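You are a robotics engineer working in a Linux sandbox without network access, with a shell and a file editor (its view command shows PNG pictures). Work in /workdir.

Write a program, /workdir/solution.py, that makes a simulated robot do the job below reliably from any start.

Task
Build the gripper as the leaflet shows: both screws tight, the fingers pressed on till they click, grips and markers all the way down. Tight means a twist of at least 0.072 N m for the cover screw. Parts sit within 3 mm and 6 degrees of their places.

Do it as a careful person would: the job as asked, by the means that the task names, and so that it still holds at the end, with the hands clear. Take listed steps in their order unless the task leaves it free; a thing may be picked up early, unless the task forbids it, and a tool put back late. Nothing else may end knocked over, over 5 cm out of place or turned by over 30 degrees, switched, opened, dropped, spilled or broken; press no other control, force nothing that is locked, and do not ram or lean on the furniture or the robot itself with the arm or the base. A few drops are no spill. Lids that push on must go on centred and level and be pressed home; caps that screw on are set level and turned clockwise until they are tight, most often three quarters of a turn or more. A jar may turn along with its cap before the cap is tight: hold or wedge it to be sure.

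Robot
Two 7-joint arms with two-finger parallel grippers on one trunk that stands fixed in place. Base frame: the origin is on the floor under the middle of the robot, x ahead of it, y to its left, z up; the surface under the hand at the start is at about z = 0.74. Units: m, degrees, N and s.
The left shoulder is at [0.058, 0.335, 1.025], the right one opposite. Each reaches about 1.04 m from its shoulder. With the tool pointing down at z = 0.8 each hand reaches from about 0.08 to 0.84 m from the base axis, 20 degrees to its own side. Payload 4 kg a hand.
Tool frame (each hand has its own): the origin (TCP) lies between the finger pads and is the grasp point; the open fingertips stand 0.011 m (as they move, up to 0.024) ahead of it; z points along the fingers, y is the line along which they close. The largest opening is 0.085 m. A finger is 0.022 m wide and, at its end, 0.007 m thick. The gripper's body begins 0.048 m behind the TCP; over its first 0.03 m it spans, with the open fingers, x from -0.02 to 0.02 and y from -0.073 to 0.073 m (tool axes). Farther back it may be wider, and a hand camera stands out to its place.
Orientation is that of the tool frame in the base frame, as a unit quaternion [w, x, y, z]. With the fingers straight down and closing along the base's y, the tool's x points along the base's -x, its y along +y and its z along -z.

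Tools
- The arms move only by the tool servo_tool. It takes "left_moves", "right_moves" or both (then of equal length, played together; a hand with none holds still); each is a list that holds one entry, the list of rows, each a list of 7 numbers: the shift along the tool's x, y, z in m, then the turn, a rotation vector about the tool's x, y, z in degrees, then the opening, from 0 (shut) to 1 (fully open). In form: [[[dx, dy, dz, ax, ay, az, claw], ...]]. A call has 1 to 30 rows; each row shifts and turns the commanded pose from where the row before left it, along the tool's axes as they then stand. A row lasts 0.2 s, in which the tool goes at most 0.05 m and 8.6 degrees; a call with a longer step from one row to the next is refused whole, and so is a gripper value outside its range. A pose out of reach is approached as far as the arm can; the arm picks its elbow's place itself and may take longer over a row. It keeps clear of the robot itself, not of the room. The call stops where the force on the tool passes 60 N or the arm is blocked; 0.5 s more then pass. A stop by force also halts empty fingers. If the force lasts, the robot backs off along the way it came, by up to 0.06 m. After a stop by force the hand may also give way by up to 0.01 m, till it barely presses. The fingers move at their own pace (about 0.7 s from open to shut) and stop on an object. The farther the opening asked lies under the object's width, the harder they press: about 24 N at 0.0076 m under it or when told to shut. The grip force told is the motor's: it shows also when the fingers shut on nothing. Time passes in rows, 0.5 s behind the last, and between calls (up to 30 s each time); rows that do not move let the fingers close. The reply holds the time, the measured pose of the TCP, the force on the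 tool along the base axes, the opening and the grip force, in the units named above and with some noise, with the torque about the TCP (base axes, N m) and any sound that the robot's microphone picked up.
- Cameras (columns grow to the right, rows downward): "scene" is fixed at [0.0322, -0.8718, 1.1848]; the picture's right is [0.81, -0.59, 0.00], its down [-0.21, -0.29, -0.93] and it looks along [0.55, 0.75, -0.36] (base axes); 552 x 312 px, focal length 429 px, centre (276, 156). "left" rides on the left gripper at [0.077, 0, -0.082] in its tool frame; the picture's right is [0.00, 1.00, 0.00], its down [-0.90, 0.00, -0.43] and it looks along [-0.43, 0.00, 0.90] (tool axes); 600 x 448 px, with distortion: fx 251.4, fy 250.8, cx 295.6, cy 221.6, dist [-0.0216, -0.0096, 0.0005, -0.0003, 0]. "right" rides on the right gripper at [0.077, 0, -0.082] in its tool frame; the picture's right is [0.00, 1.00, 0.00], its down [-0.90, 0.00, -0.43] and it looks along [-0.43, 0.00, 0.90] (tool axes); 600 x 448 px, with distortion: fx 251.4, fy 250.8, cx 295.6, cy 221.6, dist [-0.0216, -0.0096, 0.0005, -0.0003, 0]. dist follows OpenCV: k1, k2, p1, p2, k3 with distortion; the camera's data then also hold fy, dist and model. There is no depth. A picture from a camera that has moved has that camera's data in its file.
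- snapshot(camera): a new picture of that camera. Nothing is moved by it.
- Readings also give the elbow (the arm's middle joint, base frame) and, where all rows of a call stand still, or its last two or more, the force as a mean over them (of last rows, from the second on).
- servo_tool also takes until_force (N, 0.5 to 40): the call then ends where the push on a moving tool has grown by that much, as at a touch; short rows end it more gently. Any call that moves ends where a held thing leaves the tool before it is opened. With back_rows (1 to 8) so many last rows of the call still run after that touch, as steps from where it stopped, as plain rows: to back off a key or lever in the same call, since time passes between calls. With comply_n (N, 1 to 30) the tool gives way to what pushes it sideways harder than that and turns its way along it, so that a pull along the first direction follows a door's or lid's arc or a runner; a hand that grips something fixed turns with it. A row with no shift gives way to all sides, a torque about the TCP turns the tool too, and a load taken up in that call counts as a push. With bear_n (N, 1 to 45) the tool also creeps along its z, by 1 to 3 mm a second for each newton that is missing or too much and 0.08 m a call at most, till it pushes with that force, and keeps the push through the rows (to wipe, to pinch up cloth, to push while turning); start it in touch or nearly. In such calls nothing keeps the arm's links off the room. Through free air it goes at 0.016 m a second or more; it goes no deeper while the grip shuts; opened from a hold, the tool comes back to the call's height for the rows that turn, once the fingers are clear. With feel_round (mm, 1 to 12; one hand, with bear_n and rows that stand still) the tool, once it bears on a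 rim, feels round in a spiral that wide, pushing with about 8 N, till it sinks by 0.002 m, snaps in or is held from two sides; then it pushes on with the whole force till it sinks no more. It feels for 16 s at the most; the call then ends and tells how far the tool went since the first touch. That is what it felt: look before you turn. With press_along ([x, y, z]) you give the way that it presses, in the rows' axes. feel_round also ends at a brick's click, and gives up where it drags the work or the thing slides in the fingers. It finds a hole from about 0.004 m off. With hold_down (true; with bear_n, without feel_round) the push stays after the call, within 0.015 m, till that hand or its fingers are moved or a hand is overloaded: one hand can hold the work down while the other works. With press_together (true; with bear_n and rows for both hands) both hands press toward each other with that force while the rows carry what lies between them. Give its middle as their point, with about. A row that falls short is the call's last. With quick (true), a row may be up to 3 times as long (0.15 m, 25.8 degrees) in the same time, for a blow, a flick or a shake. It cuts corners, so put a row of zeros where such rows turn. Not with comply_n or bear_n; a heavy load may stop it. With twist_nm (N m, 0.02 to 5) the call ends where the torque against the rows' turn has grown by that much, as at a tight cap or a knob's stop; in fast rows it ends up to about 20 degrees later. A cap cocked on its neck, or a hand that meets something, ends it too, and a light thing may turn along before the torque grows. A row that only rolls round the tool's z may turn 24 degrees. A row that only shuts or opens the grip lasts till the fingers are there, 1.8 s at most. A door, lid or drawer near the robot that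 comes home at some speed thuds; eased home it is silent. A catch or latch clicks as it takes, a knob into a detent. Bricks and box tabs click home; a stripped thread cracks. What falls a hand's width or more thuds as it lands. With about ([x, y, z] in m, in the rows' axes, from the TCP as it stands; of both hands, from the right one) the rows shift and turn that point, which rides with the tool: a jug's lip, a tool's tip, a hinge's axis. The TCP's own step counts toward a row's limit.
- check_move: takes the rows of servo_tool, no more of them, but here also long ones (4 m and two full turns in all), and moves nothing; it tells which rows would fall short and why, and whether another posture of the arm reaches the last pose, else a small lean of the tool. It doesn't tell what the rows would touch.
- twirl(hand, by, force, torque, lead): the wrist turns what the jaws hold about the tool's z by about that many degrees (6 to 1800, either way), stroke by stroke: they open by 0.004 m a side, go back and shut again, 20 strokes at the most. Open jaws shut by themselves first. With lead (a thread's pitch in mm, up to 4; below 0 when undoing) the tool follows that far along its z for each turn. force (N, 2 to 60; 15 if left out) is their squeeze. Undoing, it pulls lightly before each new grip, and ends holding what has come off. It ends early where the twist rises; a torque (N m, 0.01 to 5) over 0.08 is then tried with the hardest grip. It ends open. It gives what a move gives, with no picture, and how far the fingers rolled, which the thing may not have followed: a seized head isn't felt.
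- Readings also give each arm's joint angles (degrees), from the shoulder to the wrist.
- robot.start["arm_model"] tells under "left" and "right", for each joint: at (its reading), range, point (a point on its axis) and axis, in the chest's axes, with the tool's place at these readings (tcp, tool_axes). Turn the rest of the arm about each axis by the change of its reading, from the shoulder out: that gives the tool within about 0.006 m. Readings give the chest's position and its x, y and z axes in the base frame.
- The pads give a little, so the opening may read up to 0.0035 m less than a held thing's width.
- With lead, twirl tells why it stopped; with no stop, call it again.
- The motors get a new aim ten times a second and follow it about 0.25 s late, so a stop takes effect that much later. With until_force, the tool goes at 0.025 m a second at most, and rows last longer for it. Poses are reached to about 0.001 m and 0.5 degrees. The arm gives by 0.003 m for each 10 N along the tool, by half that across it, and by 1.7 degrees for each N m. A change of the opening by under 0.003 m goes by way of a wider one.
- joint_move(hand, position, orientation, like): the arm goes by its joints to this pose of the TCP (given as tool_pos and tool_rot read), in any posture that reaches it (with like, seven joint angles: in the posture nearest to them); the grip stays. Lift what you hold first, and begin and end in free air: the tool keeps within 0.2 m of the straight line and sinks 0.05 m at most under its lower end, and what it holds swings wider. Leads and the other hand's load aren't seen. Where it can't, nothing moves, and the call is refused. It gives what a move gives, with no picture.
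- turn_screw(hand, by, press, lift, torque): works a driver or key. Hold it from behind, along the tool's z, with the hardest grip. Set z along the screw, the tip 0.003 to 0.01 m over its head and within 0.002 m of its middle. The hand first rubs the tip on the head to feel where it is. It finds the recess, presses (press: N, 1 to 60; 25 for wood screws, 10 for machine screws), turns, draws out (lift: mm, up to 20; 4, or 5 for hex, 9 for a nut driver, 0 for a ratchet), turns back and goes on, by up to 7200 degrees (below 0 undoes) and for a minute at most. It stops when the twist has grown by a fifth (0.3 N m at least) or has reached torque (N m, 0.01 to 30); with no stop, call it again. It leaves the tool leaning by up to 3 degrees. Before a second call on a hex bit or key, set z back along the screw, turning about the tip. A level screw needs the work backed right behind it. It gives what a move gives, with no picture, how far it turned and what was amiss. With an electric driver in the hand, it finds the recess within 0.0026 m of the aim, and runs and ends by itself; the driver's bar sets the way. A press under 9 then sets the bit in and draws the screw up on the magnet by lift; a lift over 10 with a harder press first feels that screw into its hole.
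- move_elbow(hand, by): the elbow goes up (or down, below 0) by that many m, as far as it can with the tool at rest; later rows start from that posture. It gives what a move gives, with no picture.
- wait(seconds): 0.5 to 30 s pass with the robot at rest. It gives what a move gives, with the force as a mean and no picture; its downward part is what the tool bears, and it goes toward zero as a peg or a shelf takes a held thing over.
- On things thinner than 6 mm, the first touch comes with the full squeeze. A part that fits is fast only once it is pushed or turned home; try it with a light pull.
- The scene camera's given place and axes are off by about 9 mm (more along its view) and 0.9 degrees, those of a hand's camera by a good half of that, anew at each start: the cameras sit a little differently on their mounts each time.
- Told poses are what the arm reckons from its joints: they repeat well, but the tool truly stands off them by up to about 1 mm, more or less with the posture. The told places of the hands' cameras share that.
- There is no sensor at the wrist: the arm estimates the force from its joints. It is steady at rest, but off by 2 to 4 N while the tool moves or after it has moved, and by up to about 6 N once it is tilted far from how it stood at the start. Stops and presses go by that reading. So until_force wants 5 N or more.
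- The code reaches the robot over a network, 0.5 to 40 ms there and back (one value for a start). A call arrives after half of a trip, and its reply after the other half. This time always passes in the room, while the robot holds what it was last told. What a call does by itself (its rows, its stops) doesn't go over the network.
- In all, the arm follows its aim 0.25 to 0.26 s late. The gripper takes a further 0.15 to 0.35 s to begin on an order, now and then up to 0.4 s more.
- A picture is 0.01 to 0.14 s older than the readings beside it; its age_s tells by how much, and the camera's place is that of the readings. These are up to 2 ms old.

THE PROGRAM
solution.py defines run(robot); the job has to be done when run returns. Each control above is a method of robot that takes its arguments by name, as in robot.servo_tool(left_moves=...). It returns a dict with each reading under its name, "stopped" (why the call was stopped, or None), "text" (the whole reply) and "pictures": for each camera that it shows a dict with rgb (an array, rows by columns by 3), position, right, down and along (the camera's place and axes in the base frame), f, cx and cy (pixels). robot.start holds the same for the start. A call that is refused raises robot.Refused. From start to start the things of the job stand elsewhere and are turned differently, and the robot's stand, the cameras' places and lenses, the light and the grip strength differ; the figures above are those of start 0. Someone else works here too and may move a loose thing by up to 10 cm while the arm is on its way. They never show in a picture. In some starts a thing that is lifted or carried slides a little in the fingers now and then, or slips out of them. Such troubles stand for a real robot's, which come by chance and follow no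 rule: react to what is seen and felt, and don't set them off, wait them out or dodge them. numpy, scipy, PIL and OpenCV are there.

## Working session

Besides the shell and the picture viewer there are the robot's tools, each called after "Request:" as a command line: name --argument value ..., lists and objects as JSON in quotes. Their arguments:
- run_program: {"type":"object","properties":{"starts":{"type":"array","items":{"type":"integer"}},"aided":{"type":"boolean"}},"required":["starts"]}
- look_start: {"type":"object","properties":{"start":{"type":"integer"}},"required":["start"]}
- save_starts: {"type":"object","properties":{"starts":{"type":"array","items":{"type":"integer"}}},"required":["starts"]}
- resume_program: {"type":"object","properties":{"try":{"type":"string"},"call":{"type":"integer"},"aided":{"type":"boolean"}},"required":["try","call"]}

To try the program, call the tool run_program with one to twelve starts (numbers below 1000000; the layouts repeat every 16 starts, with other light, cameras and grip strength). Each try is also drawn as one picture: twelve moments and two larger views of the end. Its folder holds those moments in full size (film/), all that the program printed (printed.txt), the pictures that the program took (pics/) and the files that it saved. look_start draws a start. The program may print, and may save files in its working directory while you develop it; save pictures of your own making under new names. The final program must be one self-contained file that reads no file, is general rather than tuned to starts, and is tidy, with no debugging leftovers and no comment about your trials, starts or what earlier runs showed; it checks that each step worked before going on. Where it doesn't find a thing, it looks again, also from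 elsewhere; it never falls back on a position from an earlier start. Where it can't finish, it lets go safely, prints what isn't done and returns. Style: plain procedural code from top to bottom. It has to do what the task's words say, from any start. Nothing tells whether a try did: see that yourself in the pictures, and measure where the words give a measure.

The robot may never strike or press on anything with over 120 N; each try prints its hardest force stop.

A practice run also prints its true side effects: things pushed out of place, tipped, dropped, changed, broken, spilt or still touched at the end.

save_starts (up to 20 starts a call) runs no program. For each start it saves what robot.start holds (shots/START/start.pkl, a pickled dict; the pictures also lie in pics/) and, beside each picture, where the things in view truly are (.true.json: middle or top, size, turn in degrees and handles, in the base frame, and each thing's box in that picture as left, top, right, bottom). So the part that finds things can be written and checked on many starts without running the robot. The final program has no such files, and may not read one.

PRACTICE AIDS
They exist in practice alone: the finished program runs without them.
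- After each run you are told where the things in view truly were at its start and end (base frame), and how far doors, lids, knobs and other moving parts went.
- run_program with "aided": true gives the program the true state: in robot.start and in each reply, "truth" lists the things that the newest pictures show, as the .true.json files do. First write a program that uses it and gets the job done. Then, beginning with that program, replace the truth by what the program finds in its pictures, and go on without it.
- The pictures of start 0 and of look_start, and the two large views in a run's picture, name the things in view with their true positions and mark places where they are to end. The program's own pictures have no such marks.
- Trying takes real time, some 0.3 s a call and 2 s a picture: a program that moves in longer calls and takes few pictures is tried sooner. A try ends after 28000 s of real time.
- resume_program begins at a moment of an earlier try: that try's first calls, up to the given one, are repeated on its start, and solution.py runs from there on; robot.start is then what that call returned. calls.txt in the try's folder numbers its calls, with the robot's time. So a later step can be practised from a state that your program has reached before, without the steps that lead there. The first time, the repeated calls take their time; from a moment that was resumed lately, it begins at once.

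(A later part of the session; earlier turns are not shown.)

```bash
cd /workdir; cat dev/lib0.py; cat dev/vis.py
```

```text
import sys; sys.path.insert(0,'/workdir/src')
from a_geom import *
def act(control,**args):
    reply=getattr(world['robot'],control)(**args); world['reading']=reply; return reply
def tool(hand):
    r=world['reading']; w,x,y,z=r[hand+'_tool_rot']
    return pose(Rotation.from_quat([x,y,z,w]).as_matrix(),r[hand+'_tool_pos'])
def joints(hand): return np.array(world['reading'][hand+'_joint angles'],float)
def width(hand): return world['reading'][hand+'_gripper_width']
def forward(hand,q):
    arm=world['arm'][hand]; T=np.eye(4); axes=[]; points=[]
    for p,a,d in zip(arm['point'],arm['axis'],np.radians(q-arm['at'])):
        axes.append(T[:3,:3]@a); points.append(T[:3,:3]@p+T[:3,3])
        R=cv2.Rodrigues(a*d)[0]; T=T@pose(R,p-R@p)
    return T@arm['tool'],np.array(axes),np.array(points)
def between(A,B,step,degrees):
    d=untwist(inv(A)@B); n=int(max(1,np.ceil(norm(d[:3])/step),np.ceil(np.degrees(norm(d[3:]))/degrees)))
    return [A@twist(d*k/n) for k in range(1,n+1)]
def follow(hand,q,path):
    lim=world['arm'][hand]['range']; margin=99
    for goal in path+path[-1:]:
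        T,axes,points=forward(hand,q)
        J=np.r_[np.cross(axes,T[:3,3]-points).T,axes.T]
        e=np.r_[goal[:3,3]-T[:3,3],cv2.Rodrigues(goal[:3,:3]@T[:3,:3].T)[0].ravel()]
        q=q+np.degrees(J.T@np.linalg.solve(J@J.T+1e-4*np.eye(6),e))
        margin=min(margin,(q-lim[:,0]).min(),(lim[:,1]-q).min())
    return q,(margin if norm(e[:3])<0.004 else -99)
def play(hand,path,claw=None,still=0,**kw):
    if claw is not None: world['claw'][hand]=claw
    claw=world['claw'][hand]; rows=[]; A=tool(hand)
    for B in path:
        d=untwist(inv(A)@B); rows.append([*map(float,d[:3]),*map(float,np.degrees(d[3:])),float(claw)]); A=B
    rows+=[[0,0,0,0,0,0,float(claw)]]*still
    for k in range(0,len(rows),30):
        r=act('servo_tool',**{hand+'_moves':[rows[k:k+30]]},**kw)
        if r['stopped'] or 'out of reach' in r['text']:
            print('STOP',r['stopped'],[l for l in r['text'].split('\n') if 'reach' in l]); break
    return r
def move(hand,goal,claw=None,step=.04,**kw): return play(hand,between(tool(hand),goal,step,8),claw,**kw)
def swing(A,B,extra):
    spin=np.degrees(untwist(B@inv(A))[5]); spin+=extra
    rest=untwist(inv(A)@shift(*A[:3,3])@turn('z',-spin)@shift(*-B[:3,3])@B)*[0,0,0,1,1,1]
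    n=int(max(1,np.ceil(norm(B[:3,3]-A[:3,3])/.045),np.ceil((abs(spin)+np.degrees(norm(rest)))/8.4)))
    return [pose((turn('z',spin*k/n)@A@twist(rest*k/n))[:3,:3],A[:3,3]+(B[:3,3]-A[:3,3])*k/n) for k in range(1,n+1)]
def travel(hand,goal,z,claw=None,still=0):
    A=tool(hand); A1=A.copy(); A1[2,3]=max(z,A[2,3]) if A[2,3]<z else A[2,3]; B=goal.copy(); B[2,3]=max(z,goal[2,3])
    best=None
    for extra in (0,360,-360):
        path=(between(A,A1,.04,8) if A1[2,3]>A[2,3] else [])+swing(A1,B,extra)+(between(B,goal,.04,8) if B[2,3]>goal[2,3] else [])
        q,m=follow(hand,joints(hand),path)
        if m>5 and (best is None or len(path)<len(best)): best=path
    if best is None: raise Trouble('no path')
    return play(hand,best,claw,still)
def cam_pose(pic):
    return pose(Rotation.from_matrix(np.array([pic['right'],pic['down'],pic['along']]).T).as_matrix(),pic['position'])
def setup(robot):
    st=robot.start; world.update(robot=robot,reading=st,arm={},told_mount={},claw={h:1.0 for h in HANDS})
    C=pose(np.array(st['chest axes']).T,st['chest position'])
    for h in HANDS:
        m=st['arm_model'][h]
        world['arm'][h]=dict(at=np.array(m['at']),range=np.array(m['range']),point=moved(C,m['point']),axis=unit(np.array(m['axis'])@C[:3,:3].T),tool=C@pose(Rotation.from_matrix(np.array(m['tool_axes']).T).as_matrix(),m['tcp']))
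        if h in st['pictures']: world['told_mount'][h]=inv(world['arm'][h]['tool'])@cam_pose(st['pictures'][h])
def look(hand):
    pic=world['robot'].snapshot(camera=hand)['pictures'][hand]
    pic['hand']=hand; pic['width']=width(hand); pic['read']=tool(hand); return pic
import numpy as np, cv2
from scipy.spatial.transform import Rotation as Rot
MM=0.001
def pose(R=None,p=(0,0,0)):
    T=np.eye(4); T[:3,:3]=np.eye(3) if R is None else R; T[:3,3]=p; return T
def inv(T): return pose(T[:3,:3].T,-T[:3,:3].T@T[:3,3])
def app(T,P): return np.asarray(P)@T[:3,:3].T+T[:3,3]
def twist(d): return pose(Rot.from_rotvec(d[3:6]).as_matrix(),d[:3])
def rect(x0,x1,y0,y1): return np.array([[x0,y0],[x1,y0],[x1,y1],[x0,y1]],float)
def disc(r,x=0,y=0,n=24):
    a=np.arange(n)*2*np.pi/n
    return np.c_[x+r*np.cos(a),y+r*np.sin(a)]
def prism(lo,z0,z1,hi=None):
    hi=lo if hi is None else hi
    return np.r_[np.c_[lo,np.full(len(lo),z0)],np.c_[hi,np.full(len(hi),z1)]]*MM
def box(x0,x1,y0,y1,z0,z1): return prism(rect(x0,x1,y0,y1),z0,z1)
def capped(x0,x1,y0,y1,z0,z1,c):
    return [box(x0,x1,y0,y1,z0,z1-c),prism(rect(x0,x1,y0,y1),z1-c,z1,rect(x0+c,x1-c,y0+c,y1-c))]
def ring(poly,z): return np.c_[poly,np.full(len(poly),z)]*MM
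def planes_of(V):
    n=len(V)//2; c=V.mean(0); F=[]
    for i in range(n):
        j=(i+1)%n; F.append([i,j,n+j,n+i])
    F+= [list(range(n)),list(range(n,2*n))]
    out=[]
    for f in F:
        Q=V[f]-V[f].mean(0); m=np.cross(Q,np.roll(Q,-1,0)).sum(0); m/=np.linalg.norm(m)
        if m@(V[f].mean(0)-c)<0: m=-m
        out.append([*m,m@V[f].mean(0)])
    return np.array(out)
def depth_in(planes,P):
    return np.min([ (P@pl[:,:3].T-pl[:,3]).max(1) for pl in planes],0)
def model(solids,decals=(),step=1.0,like=None):
    planes=[planes_of(V) for V in solids]
    E=[]
    for V,pl in zip(solids,planes):
        n=len(V)//2
        for i in range(n):
            j=(i+1)%n
            E+=[(V[i],V[j],pl[i,:3],pl[n,:3]),(V[n+i],V[n+j],pl[i,:3],pl[n+1,:3]),(V[i],V[n+i],pl[i,:3],pl[i-1,:3])]
    ns=len(E)
    for D in decals:
        m=np.cross(D-D.mean(0),np.roll(D,-1,0)-D.mean(0)).sum(0); m/=np.linalg.norm(m)
        E+=[(D[i],D[(i+1)%len(D)],m,m) for i in range(len(D))]
    A,B,N1,N2=[np.array(v) for v in zip(*E)]
    L=np.linalg.norm(B-A,axis=1)
    cnt=np.maximum(1,np.round(L/(step*MM))).astype(int) if like is None else like['cnt']
    e=np.repeat(np.arange(len(E)),cnt); s=np.concatenate([(np.arange(c)+.5)/c for c in cnt])
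    P=A[e]+(B-A)[e]*s[:,None]; T=((B-A)/L[:,None])[e]; N1=N1[e]; N2=N2[e]
    if like is not None:
        k=like['keep']; return dict(like,P=P[k],T=T[k],planes=planes,solids=solids)
    U=np.cross(T,N1); a=(np.arange(48)+.5)*2*np.pi/48
    dirs=N1[:,None]*np.cos(a)[:,None]+U[:,None]*np.sin(a)[:,None]
    occ=(depth_in(planes,(P[:,None]+0.1*MM*dirs).reshape(-1,3))<1e-9).reshape(len(P),48)
    frac=occ.mean(1); decal=e>=ns
    smooth=(np.sum(N1*N2,1)>0.9)&~decal
    keep=decal|(smooth&(frac<0.55))|((np.abs(frac-.5)>0.05)&(frac<0.95))
    out=(dirs*~occ[:,:,None]).sum(1); out/=np.linalg.norm(out,axis=1)[:,None]+1e-9
    key=np.round(np.c_[P,np.abs(T)*MM]/(0.05*MM)).astype(int); first=np.zeros(len(P),bool)
    idx=np.flatnonzero(keep); first[idx[np.unique(key[idx],axis=0,return_index=True)[1]]]=True; keep&=first
    return dict(P=P[keep],T=T[keep],N1=N1[keep],N2=N2[keep],out=out[keep],smooth=smooth[keep],decal=decal[keep],convex=(frac<.5)[keep],planes=planes,solids=solids,cnt=cnt,keep=keep)
def blocked(planes,P,eye):
    D=eye-P; hit=np.zeros(len(P),bool)
    for pl in planes:
        num=pl[:,3]-P@pl[:,:3].T; den=D@pl[:,:3].T
        t=num/np.where(np.abs(den)<1e-12,1e-12,den)
        hit|=np.maximum(np.where(den<0,t,-1).max(1),0)<np.minimum(np.where(den>=0,t,1).min(1),1)
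    return hit
def visible(m,eye):
    D=eye-m['P']; f1=np.sum(D*m['N1'],1)>0; f2=np.sum(D*m['N2'],1)>0
    ok=np.where(m['smooth'],f1!=f2,True)
    i=np.flatnonzero(ok)
    return i[~blocked(m['planes'],m['P'][i]+0.03*MM*m['out'][i],eye)]
def pixels(pic,q):
    x=q[...,0]/q[...,2]; y=q[...,1]/q[...,2]
    k1,k2,p1,p2,k3=pic.get('dist',[0]*5)
    r2=np.minimum(x*x+y*y,3); s=1+k1*r2+k2*r2*r2+k3*r2**3
    return np.stack([pic['f']*(x*s+2*p1*x*y+p2*(r2+2*x*x))+pic['cx'],pic.get('fy',pic['f'])*(y*s+p1*(r2+2*y*y)+2*p2*x*y)+pic['cy']],-1)
def cam_pose(pic):
    A=np.array([pic['right'],pic['down'],pic['along']]).T
    u,_,vt=np.linalg.svd(A); return pose(u@vt,pic['position'])
def sample(img,uv):
    return cv2.remap(img,uv[...,0].astype(np.float32),uv[...,1].astype(np.float32),cv2.INTER_CUBIC,borderMode=cv2.BORDER_REPLICATE)
def find_edges(pic,uv,nrm,reach):
    if 'img' not in pic: pic['img']=cv2.GaussianBlur(pic['rgb'].astype(np.float32),(0,0),0.5)
    s=np.arange(-reach-1.5,reach+1.51,0.25); tan=np.c_[-nrm[:,1],nrm[:,0]]
    prof=sum(sample(pic['img'],uv[:,None]+nrm[:,None]*s[:,None]+tan[:,None]*k) for k in (-1,0,1))/3
    g=np.linalg.norm(prof[:,4:]-prof[:,:-4],axis=2); s=s[2:-2]
    peak=(g[:,1:-1]>=g[:,:-2])&(g[:,1:-1]>=g[:,2:])
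    sc=np.where(peak,g[:,1:-1]*np.exp(-.5*(s[1:-1]/(0.6*reach))**2),0)
    k=sc.argmax(1)+1; r=np.arange(len(uv))
    k2=np.clip(k,2,g.shape[1]-3)
    a,b,c=g[r,k2-2],g[r,k2],g[r,k2+2]
    off=s[k2]+np.clip(0.25*(a-c)/np.minimum(a-2*b+c,-1e-6),-.25,.25)
    return off,np.where(sc.max(1)>0,b,0)
```

```bash
cd /workdir; cat dev/meas.py; cat dev/shapes0.py; cat dev/geo.py; cat solution.py
```

```text
import sys; sys.path.insert(0,'/workdir/dev')
from geo import *
from vis import *
import shapes0, json
def tool_pose(r,h): return pose(q2R(r[h+'_tool_rot']),r[h+'_tool_pos'])
def finger_mask(pic):
    m=np.ones(pic['rgb'].shape[:2],np.uint8); m[318:]=0
    for P in ([(205,255),(165,255),(60,340),(60,448),(215,448),(215,300)],[(395,255),(435,255),(540,340),(540,448),(365,448),(365,300)]):
        cv2.fillPoly(m,[np.array(P)],0)
    return m
def overlay(pic,C,m,T,half,size,gamma=.7,c=None):
    M=inv(C)@T; i=visible(m,inv(M)[:3,3]); uv=pixels(pic,app(M,m['P'][i]))
    if c is None: c=(uv.min(0)+uv.max(0))/2
    im=crop(pic['rgb'],c,half,size,gamma=gamma); s=size/(2*half)
    for u in (uv-c)*s+size/2: cv2.circle(im,(int(round(u[0]*16)),int(round(u[1]*16))),14,(255,0,0) if gamma!=.71 else (0,255,255),-1,cv2.LINE_AA,4)
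    return im[::-1,::-1]
def solve(objs,X,free_cam=True,iters=(6,4,3,2,1.5,1.2,1,1),viewsig=0.0002,verbose=True):
    """objs: dict(name,fn,d,free,T,pics,sig); X: camera correction"""
    for reach in iters:
        cols={}; n=8
        for oi,o in enumerate(objs):
            cols[oi]=n; n+=6+len(o['free'])+6*len(o['pics'])
        H=np.zeros((n,n)); b=np.zeros(n); stats=[]
        for oi,o in enumerate(objs):
            m=model(*o['fn'](o['d']),step=o.get('step',1.0)); o['m']=m
            dP=[(model(*o['fn'](dict(o['d'],**{k:o['d'][k]+.01})),like=m)['P']-m['P'])/.01 for k in o['free']]
            o.setdefault('dv',[np.zeros(6) for _ in o['pics']]); allr=[]
            c0=cols[oi]
            for vi,pic in enumerate(o['pics']):
                C=cam_pose(pic)@X['X']@twist(o['dv'][vi]); M=inv(C)@o['T']
                i=visible(m,inv(M)[:3,3]); q=app(M,m['P'][i]); uv=pixels(pic,q)+X['c']
                ok=(uv[:,0]>5)&(uv[:,0]<594)&(uv[:,1]>5)&(uv[:,1]<442); i,q,uv=i[ok],q[ok],uv[ok]
                ok=(pic['mask'] if 'mask' in pic else finger_mask(pic))[uv[:,1].astype(int),uv[:,0].astype(int)]>0; i,q,uv=i[ok],q[ok],uv[ok]
                if len(i)<3: continue
                t=pixels(pic,q+1e-4*m['T'][i]@M[:3,:3].T)+X['c']-uv; t/=np.linalg.norm(t,axis=1)[:,None]; nr=np.c_[-t[:,1],t[:,0]]
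                off,g=find_edges(pic,uv,nr,reach)
                G=np.stack([np.sum((pixels(pic,q+1e-6*e)+X['c']-uv)*nr,1)/1e-6 for e in np.eye(3)],1)
                Jc=-np.c_[G,np.cross(q,G)]; Go=G@M[:3,:3]
                J=np.zeros((len(i),n)); J[:,:6]=Jc; J[:,6:8]=nr; J[:,c0:c0+6]=np.c_[Go,np.cross(m['P'][i],Go)]
                for k,dp in enumerate(dP): J[:,c0+6+k]=np.sum(Go*dp[i],1)
                v0=c0+6+len(dP)+6*vi; J[:,v0:v0+6]=Jc
                w=np.clip((g-3)/15,0,1)/(1+(off/(0.3*reach))**2)/0.3**2
                H+=J.T@(J*w[:,None]); b+=J.T@(w*off); allr.append(off[g>10])
                sg=np.r_[[viewsig]*3,[viewsig*3]*3]; H[v0:v0+6,v0:v0+6]+=np.diag(1/sg**2); b[v0:v0+6]-=o['dv'][vi]/sg**2
            for vi in range(len(o['pics'])):
                v0=c0+6+len(dP)+6*vi; H[v0:v0+6,v0:v0+6]+=np.eye(6)
            # priors: on the table, level
            T=o['T']; sg=o.get('sig',(0.0001,0.001))
            Jz=np.zeros(n); Jz[c0:c0+3]=T[2,:3]; H+=np.outer(Jz,Jz)/sg[0]**2; b+=Jz*(o['z']-T[2,3])/sg[0]**2
            for k,val in ((3,-T[2,1]),(4,T[2,0])): H[c0+k,c0+k]+=1/sg[1]**2; b[c0+k]+=val/sg[1]**2
            H[c0:c0+6,c0:c0+6]+=np.eye(6)*100
            for k in range(len(dP)): H[c0+6+k,c0+6+k]+=1/0.5**2
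            stats.append(np.median(np.abs(np.concatenate(allr))))
        sg=np.r_[[.004]*3,[.002]*3]; H[:6,:6]+=np.diag(1/sg**2); b[:6]-=np.r_[X['X'][:3,3],Rot.from_matrix(X['X'][:3,:3]).as_rotvec()]/sg**2
        H[:6,:6]+=np.eye(6)*(100 if free_cam else 1e16); H[6:8,6:8]+=np.eye(2)*(1 if X.get('freec') and free_cam else 1e12)
        x=np.linalg.solve(H,b); cov=np.sqrt(np.diag(np.linalg.inv(H)))
        X['X']=X['X']@twist(x[:6]); X['c']=X['c']+x[6:8]
        for oi,o in enumerate(objs):
            c0=cols[oi]; o['T']=o['T']@twist(x[c0:c0+6])
            for k,key in enumerate(o['free']): o['d'][key]+=x[c0+6+k]
            o['sd']=dict(zip(o['free'],cov[c0+6:]))
            for vi in range(len(o['pics'])):
                v0=c0+6+len(o['free'])+6*vi; o['dv'][vi]=o['dv'][vi]+x[v0:v0+6]
    if verbose:
        print('cam',np.round(X['X'][:3,3]*1000,2),np.round(Rot.from_matrix(X['X'][:3,:3]).as_rotvec(degrees=True),2),X['c'].round(2),'res',np.round(stats,2))
        for o in objs: print(o['name'],(o['T'][:3,3]*1000).round(1),Rot.from_matrix(o['T'][:3,:3]).as_euler('xyz',degrees=True).round(1),{k:round(float(o['d'][k]),2) for k in o['free']})
def show(o,X,half,size,views=None,gamma=.7):
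    m=model(*o['fn'](o['d']),step=o.get('step',1.0))
    return [overlay(dict(p,cx=p['cx']+X['c'][0],cy=p['cy']+X['c'][1]),cam_pose(p)@X['X']@twist(o.get('dv',np.zeros((99,6)))[k]),m,o['T'],half,size,gamma) for k,p in enumerate(o['pics']) if views is None or k in views]
def load4():
    o=pickle.load(open('/workdir/runs/004_start0/parts.pkl','rb'))
    things=json.load(open('/workdir/shots/0/pics/000_right.true.json'))['things']
    sel=[things[i] for i in (0,5,1,8,13,10,9,4,2,15)]+[dict(name='block',centre=[0.585,-0.345,0.75],foot_top_z=[0.74,0.76],yaw=90)]
    names='housing cover servo grip finger screw marker rack pinion driver block'.split()
    objs={}
    for i,(t,nm) in enumerate(zip(sel,names)):
        if nm=='driver': continue
        objs[nm]=dict(name=nm,fn=getattr(shapes0,nm),d=dict(shapes0.D[nm]),free=[],z=t['foot_top_z'][0],T=pose(rz(t['yaw']),[*t['centre'][:2],t['foot_top_z'][0]]),pics=[o[i*6+k][1]['pictures']['right'] for k in range(6)],reps=[o[i*6+k][1] for k in range(6)])
    return objs

def load45():
    O=load4()
    o=pickle.load(open('/workdir/runs/005_start0/parts.pkl','rb'))
    for n,h,p,r in o[22:]:
        O[n.split()[-1]]['pics'].append(p)
    O['cover']['pics']+=[o[0][2],o[12][2]]
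    return O
from vis import *
def housing(d):
    S=[box(-d['L'],d['L'],-d['W'],d['W'],0,d['floor'])]
    for s in (1,-1):
        x=lambda a,b: sorted((s*a,s*b))
        S+=[box(*x(d['gap'],d['L']),-d['W'],d['W'],d['floor'],d['pz']),box(*x(d['px'],d['L']),-d['W'],d['W'],d['pz'],d['H']),
            box(*x(d['gap2'],d['px']),d['py'],d['W'],d['pz'],d['H']),box(*x(d['gap2'],d['px']),-d['W'],-d['py'],d['pz'],d['H']),
            box(-d['rl'],d['rl'],*x(d['ry'],d['ry2']),d['floor'],d['rz'])]
    return S,[ring(disc(d['hr'],s*d['hx']),d['H']) for s in (1,-1)]
def cover(d):
    S=[]
    for s in (1,-1):
        x=lambda a,b: sorted((s*a,s*b))
        S+=[box(-d['L'],d['L'],*x(d['sy'],d['W']),0,d['H']),box(*x(d['s1'],d['L']),-d['sy'],d['sy'],0,d['H'])]
    S+=[box(-d['s0'],d['s0'],-d['sy'],d['sy'],0,d['H'])]
    return S,[ring(disc(d['hr'],s*d['hx']),d['H']) for s in (1,-1)]
def servo(d):
    return [box(-d['L'],d['L'],-d['W'],d['W'],0,d['H']),prism(disc(d['cr']),d['H'],d['cz']),prism(disc(d['r']),d['cz'],d['top']-d['c']),prism(disc(d['r']),d['top']-d['c'],d['top'],disc(d['r']-d['c']))],[]
def grip(d):
    return capped(-d['L'],d['L'],-d['W'],d['W'],0,d['H'],d['c']),[]
def marker(d):
    a,b=d['a'],d['b']
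    return [box(-d['L'],d['L'],-d['L'],d['L'],0,d['H'])],[ring(rect(-a,a,-a,a),d['H']),ring(rect(-b,d['x1'],-b,b),d['H']),ring(rect(d['x2'],b,-b,b),d['H'])]
def screw(d):
    return [prism(disc(d['r']),0,d['z']),prism(disc(d['R']),d['z'],d['H']-d['c']),prism(disc(d['R']),d['H']-d['c'],d['H'],disc(d['R']-d['c']))],[]
def pinion(d):
    S=[prism(disc(d['r'],n=28),0,d['H'])]
    for k in range(14):
        a=k*2*np.pi/14; R=np.array([[np.cos(a),np.sin(a)],[-np.sin(a),np.cos(a)]])
        t=np.array([[d['r']-.5,-d['w0']],[d['R'],-d['w1']],[d['R'],d['w1']],[d['r']-.5,d['w0']]])
        S.append(prism(t@R,0,d['tz']))
    return S,[ring(disc(d['hr']),d['H'])]
def rack(d):
    S=[box(d['x0'],d['x1'],d['y0'],d['y1'],0,d['H']),box(d['x0'],d['bx'],d['y1'],d['by'],0,d['H'])]
    S+=capped(-d['nx'],d['nx'],-d['ny'],d['ny'],d['H'],d['nz'],d['nc'])+capped(-d['qx'],d['qx'],-d['qy'],d['qy'],d['nz'],d['top'],d['c'])
    for k in range(12):
        x=d['t0']+k*d['pitch']
        S.append(prism(np.array([[x-d['w0'],d['y1']],[x+d['w0'],d['y1']],[x+d['w1'],d['ty']],[x-d['w1'],d['ty']]]),0,d['H']))
    return S,[]
def finger(d):
    S=[box(d['x0'],d['x1'],-d['W'],d['W'],0,d['z1']),prism(rect(d['x0'],d['x1'],-d['W'],d['W']),d['z1'],d['z2'],rect(d['x2'],d['x1'],-d['W'],d['W']))]
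    S+=capped(d['t0'],d['t1'],-d['tw'],d['tw'],d['z2'],d['H'],d['c'])+[box(d['l0'],d['x0'],-d['lw'],d['lw'],d['lz0'],d['lz1'])]
    S+=capped(d['px']-d['pw'],d['px']+d['pw'],-d['pw'],d['pw'],d['lz1'],d['pz'],d['pc'])
    return S,[]
def block(d):
    return [box(-d['L'],d['L'],-d['W'],d['W'],0,d['H'])],[ring(disc(d['hr'],s*d['hx']),d['H']) for s in (1,-1)]
D=dict(
housing=dict(L=71,W=29,H=53,floor=8,gap=20.5,gap2=21.5,pz=43,px=44,py=19,rl=11,ry=11.5,ry2=13.5,rz=16,hr=2.4,hx=60),
cover=dict(L=71,W=29,H=8,s0=16,s1=48,sy=6.5,hr=2.4,hx=60),
servo=dict(L=20,W=11,H=34,cr=4.5,cz=35,r=2.9,top=44,c=.7),
grip=dict(L=8,W=10,H=24,c=1.5),
marker=dict(L=9,H=18,a=7,b=5,x1=-2.5,x2=-1),
screw=dict(r=2,z=16,R=4.3,H=20,c=.7),
pinion=dict(r=8.6,R=12,H=10,tz=8.5,w0=1.4,w1=.4,hr=3.1),
rack=dict(x0=-7.5,x1=64.5,y0=-18.5,y1=-12.5,H=8,bx=7.5,by=7.5,nx=6,ny=6,nz=18,nc=1,qx=4,qy=4,top=34,c=1,t0=10,pitch=4.712,w0=1.7,w1=.5,ty=-9),
finger=dict(x0=-8.5,x1=8.5,W=8.5,z1=16,z2=36,x2=-2.5,t0=-1,t1=7,tw=6,H=54,c=1,l0=-29.5,lw=7,lz0=10,lz1=14,px=-21,pw=3.5,pz=22,pc=.7),
block=dict(L=40,W=15,H=14,hr=2.3,hx=20))
import numpy as np, cv2, pickle
from base import *
def proj(pic,P):
    P=np.atleast_2d(P)-np.array(pic['position'])
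    A=np.array([pic['right'],pic['down'],pic['along']])
    q=P@A.T; x=q[:,0]/q[:,2]; y=q[:,1]/q[:,2]
    k1,k2,p1,p2,k3=pic.get('dist',[0]*5)
    r2=x*x+y*y; s=1+k1*r2+k2*r2*r2+k3*r2**3
    xd=x*s+2*p1*x*y+p2*(r2+2*x*x); yd=y*s+p1*(r2+2*y*y)+2*p2*x*y
    return np.c_[pic['f']*xd+pic['cx'],pic.get('fy',pic['f'])*yd+pic['cy']]
def crop(rgb,c,half,size,gain=1.0,gamma=1.0):
    s=size/(2*half)
    M=np.array([[s,0,size/2-s*c[0]],[0,s,size/2-s*c[1]]])
    im=cv2.warpAffine(rgb,M,(size,size),flags=cv2.INTER_CUBIC)
    return np.clip(255*(np.clip(im/255*gain,0,1))**gamma,0,255).astype(np.uint8)
def grid(ims,n):
    h=max(i.shape[0] for i in ims); w=max(i.shape[1] for i in ims)
    W=np.zeros((h*((len(ims)+n-1)//n),w*n,3),np.uint8)
    for k,i in enumerate(ims): W[(k//n)*h:(k//n)*h+i.shape[0],(k%n)*w:(k%n)*w+i.shape[1]]=i
    return W
def save(fn,im): cv2.imwrite(fn,im[:,:,::-1])
import sys,os,json,time,pickle
sys.path.insert(0,'/workdir/dev')
from lib0 import *
def run(robot):
    setup(robot); h='right'
    travel('left',tool_down((.3,.5,1.05),-60),1.0)
    def rel(*ds,still=0):
        R=G[:3,:3]; act('servo_tool',right_moves=[[[*map(float,R.T@np.array(d)),0,0,0,1] for d in ds]+[[0,0,0,0,0,0,1]]*still])
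    def err(tag):
        e=np.r_[(tool(h)[:3,3]-G[:3,3])*1e3,np.degrees(untwist(tool(h)@inv(G))[3:])]; print(tag,' '.join('%5.2f'%v for v in e),joints(h)); return e[:3]/1e3
    for at,yaw in [((.55,-.1,.86),-200)]:
        G=tool_down(at,yaw); travel(h,shift(z=.02)@G,.9)
        move(h,G); err('first')
        for k in range(2): act('wait',seconds=.5); err('wait')
        for k in range(3): rel((.0015,.0025,.006),(-.0015,-.0025,-.002),(0,0,-.004)); err('wig')
        act('wait',seconds=.5); e=err('wait')
        for k in range(5): rel(-e); e=err('posint')
        act('wait',seconds=.5); e=err('wait')
        for k in range(3):
            rel((0,0,-.002)); G=shift(z=-.002)@G; e=err('down')
        for k in range(4): rel(-e); e=err('posint')
        G=shift(.001,-.001)@G; e=err('new')
        for k in range(4): rel(-e); e=err('posint')
        for k in range(4): play(h,[G]); e=err('fullint')
        act('wait',seconds=.5); e=err('wait')
        for k in range(3): play(h,[G],still=3); e=err('fullint still')
```

View /workdir/start0/pics/000_right.png

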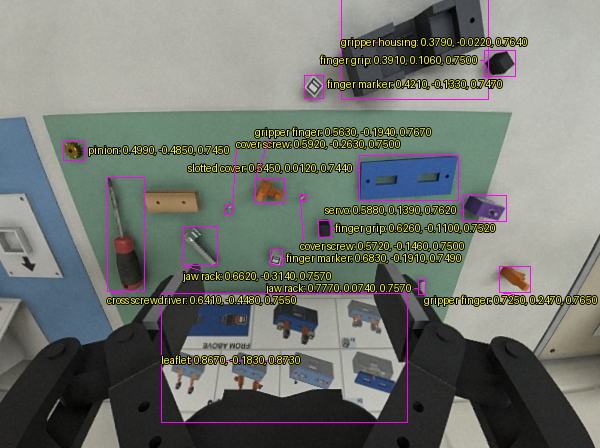

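View /workdir/start0/pics/000_scene.png

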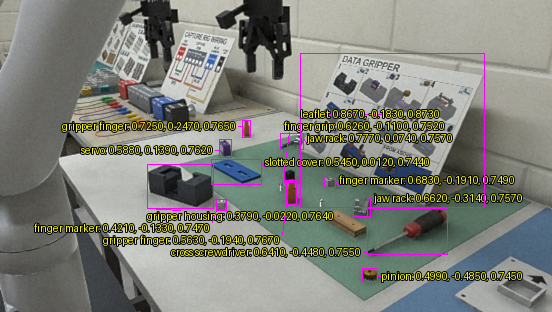

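```bash
cd /workdir; python -c "
import json
for s in (0,):
    t=json.load(open(f'shots/{s}/pics/000_right.true.json'))
    print(t.keys())
    for x in t['things']: print(x)
"; ls v | head -100; ls runs/002_start0 runs/003_start0 runs/003_start0/pics; cat runs/008_start0/calls.txt | head
```

```text
dict_keys(['time_s', 'things'])
{'name': 'gripper housing', 'centre': [0.379, -0.022, 0.764], 'size': [0.142, 0.058, 0.053], 'yaw': 112.0, 'tilt': 0, 'foot_top_z': [0.738, 0.791], 'box': [341, -20, 488, 99]}
{'name': 'servo', 'centre': [0.588, 0.139, 0.762], 'size': [0.04, 0.022, 0.044], 'yaw': -103.0, 'tilt': 0, 'foot_top_z': [0.74, 0.784], 'box': [463, 195, 506, 221]}
{'name': 'pinion', 'centre': [0.499, -0.485, 0.745], 'size': [0.024, 0.024, 0.01], 'yaw': -69.0, 'tilt': 0, 'foot_top_z': [0.74, 0.75], 'box': [63, 141, 84, 160]}
{'name': 'jaw rack', 'centre': [0.777, 0.074, 0.757], 'size': [0.072, 0.026, 0.034], 'yaw': -170.0, 'tilt': 0, 'foot_top_z': [0.74, 0.774], 'box': [418, 279, 425, 294]}
{'name': 'jaw rack', 'centre': [0.662, -0.314, 0.757], 'size': [0.072, 0.026, 0.034], 'yaw': 35.0, 'tilt': 0, 'foot_top_z': [0.74, 0.774], 'box': [183, 226, 217, 265]}
{'name': 'slotted cover', 'centre': [0.545, 0.012, 0.744], 'size': [0.142, 0.058, 0.008], 'yaw': -86.0, 'tilt': 0, 'foot_top_z': [0.74, 0.748], 'box': [359, 155, 458, 200]}
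{'name': 'finger grip', 'centre': [0.391, 0.106, 0.75], 'size': [0.016, 0.02, 0.024], 'yaw': -43.0, 'tilt': 0, 'foot_top_z': [0.738, 0.762], 'box': [484, 50, 515, 76]}
{'name': 'finger marker', 'centre': [0.421, -0.133, 0.747], 'size': [0.018, 0.018, 0.018], 'yaw': -39.0, 'tilt': 0, 'foot_top_z': [0.738, 0.756], 'box': [304, 75, 323, 98]}
{'name': 'finger grip', 'centre': [0.626, -0.11, 0.752], 'size': [0.016, 0.02, 0.024], 'yaw': 95.0, 'tilt': 0, 'foot_top_z': [0.74, 0.764], 'box': [318, 220, 331, 237]}
{'name': 'finger marker', 'centre': [0.683, -0.191, 0.749], 'size': [0.018, 0.018, 0.018], 'yaw': -16.0, 'tilt': 0, 'foot_top_z': [0.74, 0.758], 'box': [270, 249, 282, 265]}
{'name': 'cover screw', 'centre': [0.592, -0.263, 0.75], 'size': [0.009, 0.009, 0.02], 'yaw': -119.0, 'tilt': 0, 'foot_top_z': [0.74, 0.76], 'box': [224, 205, 232, 214]}
{'name': 'cover screw', 'centre': [0.572, -0.146, 0.75], 'size': [0.009, 0.009, 0.02], 'yaw': 37.0, 'tilt': 0, 'foot_top_z': [0.74, 0.76], 'box': [300, 194, 306, 201]}
{'name': 'gripper finger', 'centre': [0.725, 0.247, 0.765], 'size': [0.038, 0.017, 0.054], 'yaw': -105.0, 'tilt': 0, 'foot_top_z': [0.738, 0.792], 'box': [499, 266, 530, 292]}
{'name': 'gripper finger', 'centre': [0.563, -0.194, 0.767], 'size': [0.038, 0.017, 0.054], 'yaw': -118.0, 'tilt': 0, 'foot_top_z': [0.74, 0.794], 'box': [255, 178, 284, 202]}
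{'name': 'leaflet', 'centre': [0.867, -0.183, 0.873], 'size': [0.42, 0.193, 0.265], 'yaw': -90.0, 'tilt': 0, 'foot_top_z': [0.74, 1.005], 'box': [161, 293, 407, 422]}
{'name': 'cross screwdriver', 'centre': [0.641, -0.448, 0.755], 'size': [0.204, 0.034, 0.031], 'yaw': 177.0, 'tilt': 0, 'foot_top_z': [0.74, 0.771], 'handles': [[0.698, -0.451, 0.755]], 'box': [107, 177, 144, 291]}
a.png
b.png
c.png
d.png
e.png
leaf.png
leaf0.png
leaf1.png
leaf2.png
scenes.png
runs/002_start0:
calls.txt
film
film.png
pics
printed.txt
solution.py

runs/003_start0:
calls.txt
film
film.png
leaf.pkl
pics
printed.txt
solution.py

runs/003_start0/pics:
000_left.json
000_left.png
000_right.json
000_right.png
000_scene.json
000_scene.png
002_right.json
002_right.png
005_right.json
005_right.png
007_right.json
007_right.png
009_right.json
009_right.png
011_right.json
011_right.png
014_right.json
014_right.png
016_right.json
016_right.png
018_right.json
018_right.png
020_right.json
020_right.png
023_right.json
023_right.png
025_right.json
025_right.png
1 6.6 s servo_tool
2 8.3 s servo_tool
3 13.9 s servo_tool
4 14.6 s servo_tool
5 15.6 s wait
6 16.6 s wait
7 17.7 s servo_tool
8 18.8 s servo_tool
9 19.9 s servo_tool
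10 20.9 s wait
```

View /workdir/v/leaf.png

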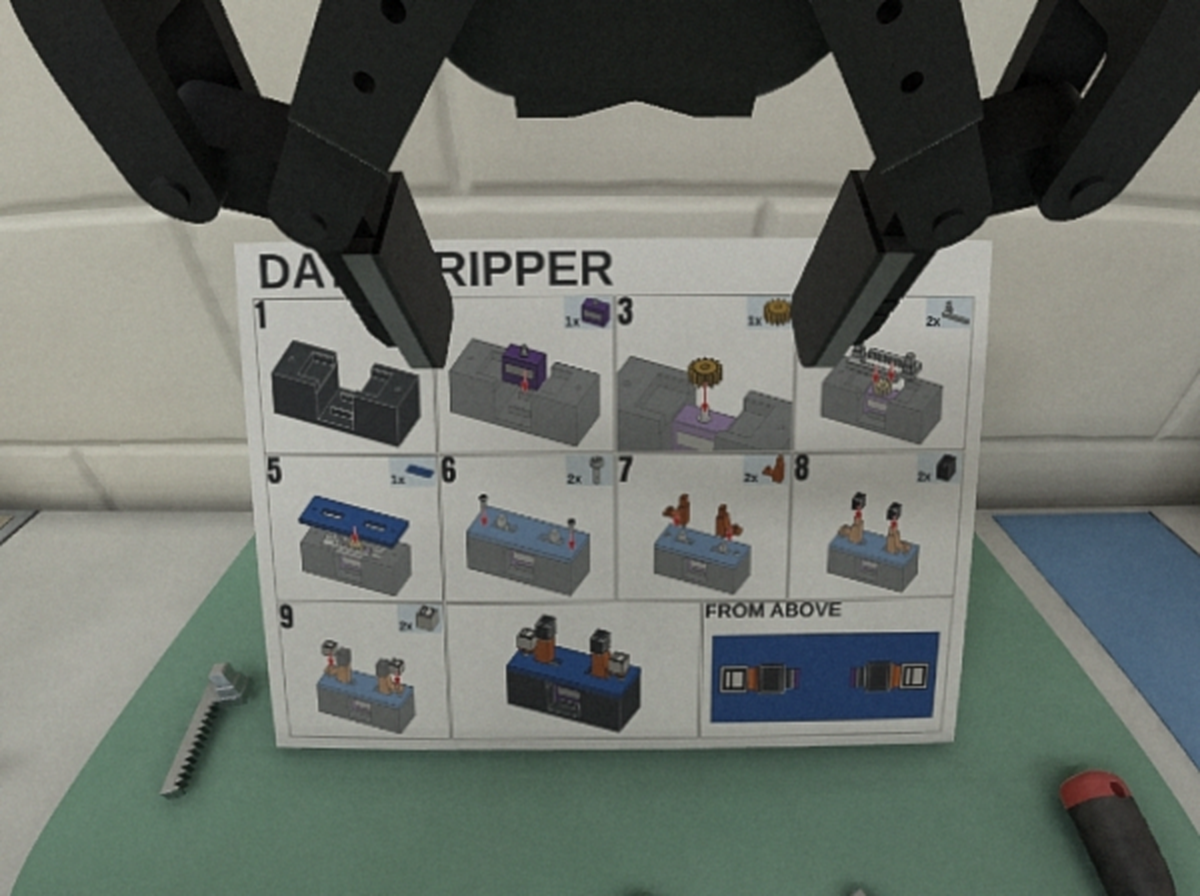

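View /workdir/v/leaf2.png

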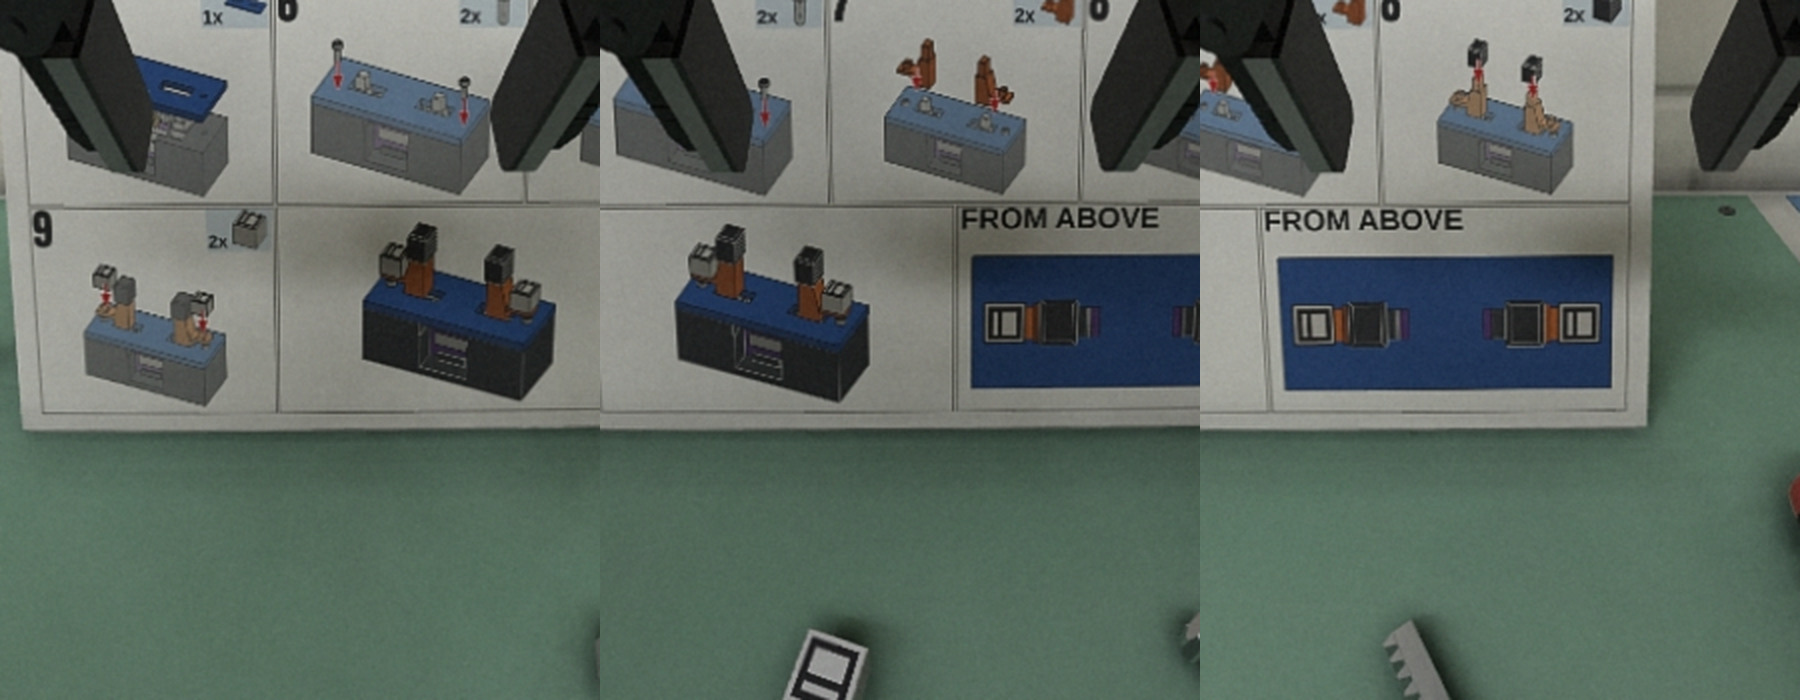

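```bash
cd /workdir; cat > dev/truth.py <<'E'
import json,glob,numpy as np
def things(s):
    seen={}
    for f in sorted(glob.glob(f'/workdir/shots/{s}/pics/*.true.json')):
        for t in json.load(open(f))['things']: seen[(t['name'],tuple(t['centre']))]=t
    return list(seen.values())
E
cat > /tmp/p.py <<'E'
import sys; sys.path.insert(0,'/workdir/dev')
from truth import *
import cv2
ims=[]
col={'gripper housing':(40,40,40),'servo':(160,0,160),'pinion':(0,200,200),'jaw rack':(130,130,130),'slotted cover':(255,80,0),'finger grip':(0,0,0),'finger marker':(0,160,0),'cover screw':(0,0,255),'gripper finger':(0,120,255),'leaflet':(200,200,200),'cross screwdriver':(100,100,255)}
for s in range(16):
    T=things(s); im=np.full((330,480,3),255,np.uint8)
    P=lambda x,y:(int(240-y*420),int(330-(x-.25)*420))
    for sy in (.335,-.335): cv2.circle(im,P(.058,sy),int(.735*420),(220,220,180),1)
    for t in T:
        c=np.array(t['centre'][:2]); a=np.radians(t['yaw']); R=np.array([[np.cos(a),np.sin(a)],[-np.sin(a),np.cos(a)]])
        q=(np.array([[-1,-1],[1,-1],[1,1],[-1,1]])*np.array(t['size'][:2])/2)@R+c
        cv2.fillPoly(im,[np.array([P(*p) for p in q])],col.get(t['name'],(200,255,200)))
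    cv2.putText(im,str(s),(5,20),0,.7,(0,0,0),2); cv2.rectangle(im,(0,0),(479,329),(0,0,0))
    ims.append(im)
    L=[t for t in T if t['name']=='leaflet']; H=[t for t in T if t['name']=='gripper housing']
    print(s,len(T),[(t['centre'],t['yaw']) for t in L],[(t['centre'],t['yaw'],t['tilt']) for t in H],[(t['name'],t['tilt']) for t in T if t['tilt']],{t['name'] for t in T if t['name'] not in col})
cv2.imwrite('/workdir/v/a.png',np.vstack([np.hstack(ims[i*4:i*4+4]) for i in range(4)]))
E
python /tmp/p.py
```

```text
0 16 [([0.867, -0.183, 0.873], -90.0)] [([0.379, -0.022, 0.764], 112.0, 0)] [] set()
1 16 [] [([0.495, -0.165, 0.766], 170.0, 1)] [('gripper housing', 1), ('slotted cover', 2)] {'rover battery'}
2 14 [] [([0.616, -0.11, 0.766], 5.0, 0)] [('jaw rack', 2)] set()
3 14 [] [([0.603, -0.081, 0.766], -96.0, 0)] [('jaw rack', 2)] set()
4 16 [] [([0.45, -0.001, 0.766], 18.0, 0)] [] {'rover battery'}
5 14 [] [([0.562, -0.163, 0.766], 90.0, 0)] [('jaw rack', 2)] set()
6 14 [] [([0.586, -0.069, 0.766], -175.0, 0)] [('jaw rack', 2)] set()
7 16 [] [([0.679, -0.226, 0.766], 13.0, 0)] [('jaw rack', 6), ('jaw rack', 7)] {'rover battery'}
8 13 [] [([0.729, -0.086, 0.766], 0.0, 0)] [('jaw rack', 2)] set()
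9 16 [] [([0.391, 0.065, 0.764], 42.0, 0)] [] {'rover battery'}
10 15 [([0.878, -0.095, 0.873], -90.0)] [([0.495, -0.093, 0.766], 66.0, 0)] [('slotted cover', 1)] set()
11 16 [([0.878, -0.195, 0.873], -90.0)] [([0.596, -0.183, 0.766], -87.0, 0)] [] set()
12 16 [([0.862, -0.145, 0.873], -92.0)] [([0.461, -0.004, 0.766], -109.0, 0)] [] set()
13 14 [] [([0.666, -0.072, 0.766], -67.0, 0)] [('servo', 5), ('jaw rack', 7)] set()
14 14 [] [([0.669, -0.046, 0.766], 55.0, 0)] [('slotted cover', 1)] set()
15 14 [] [([0.465, -0.196, 0.766], 175.0, 1)] [('gripper housing', 1)] set()
```

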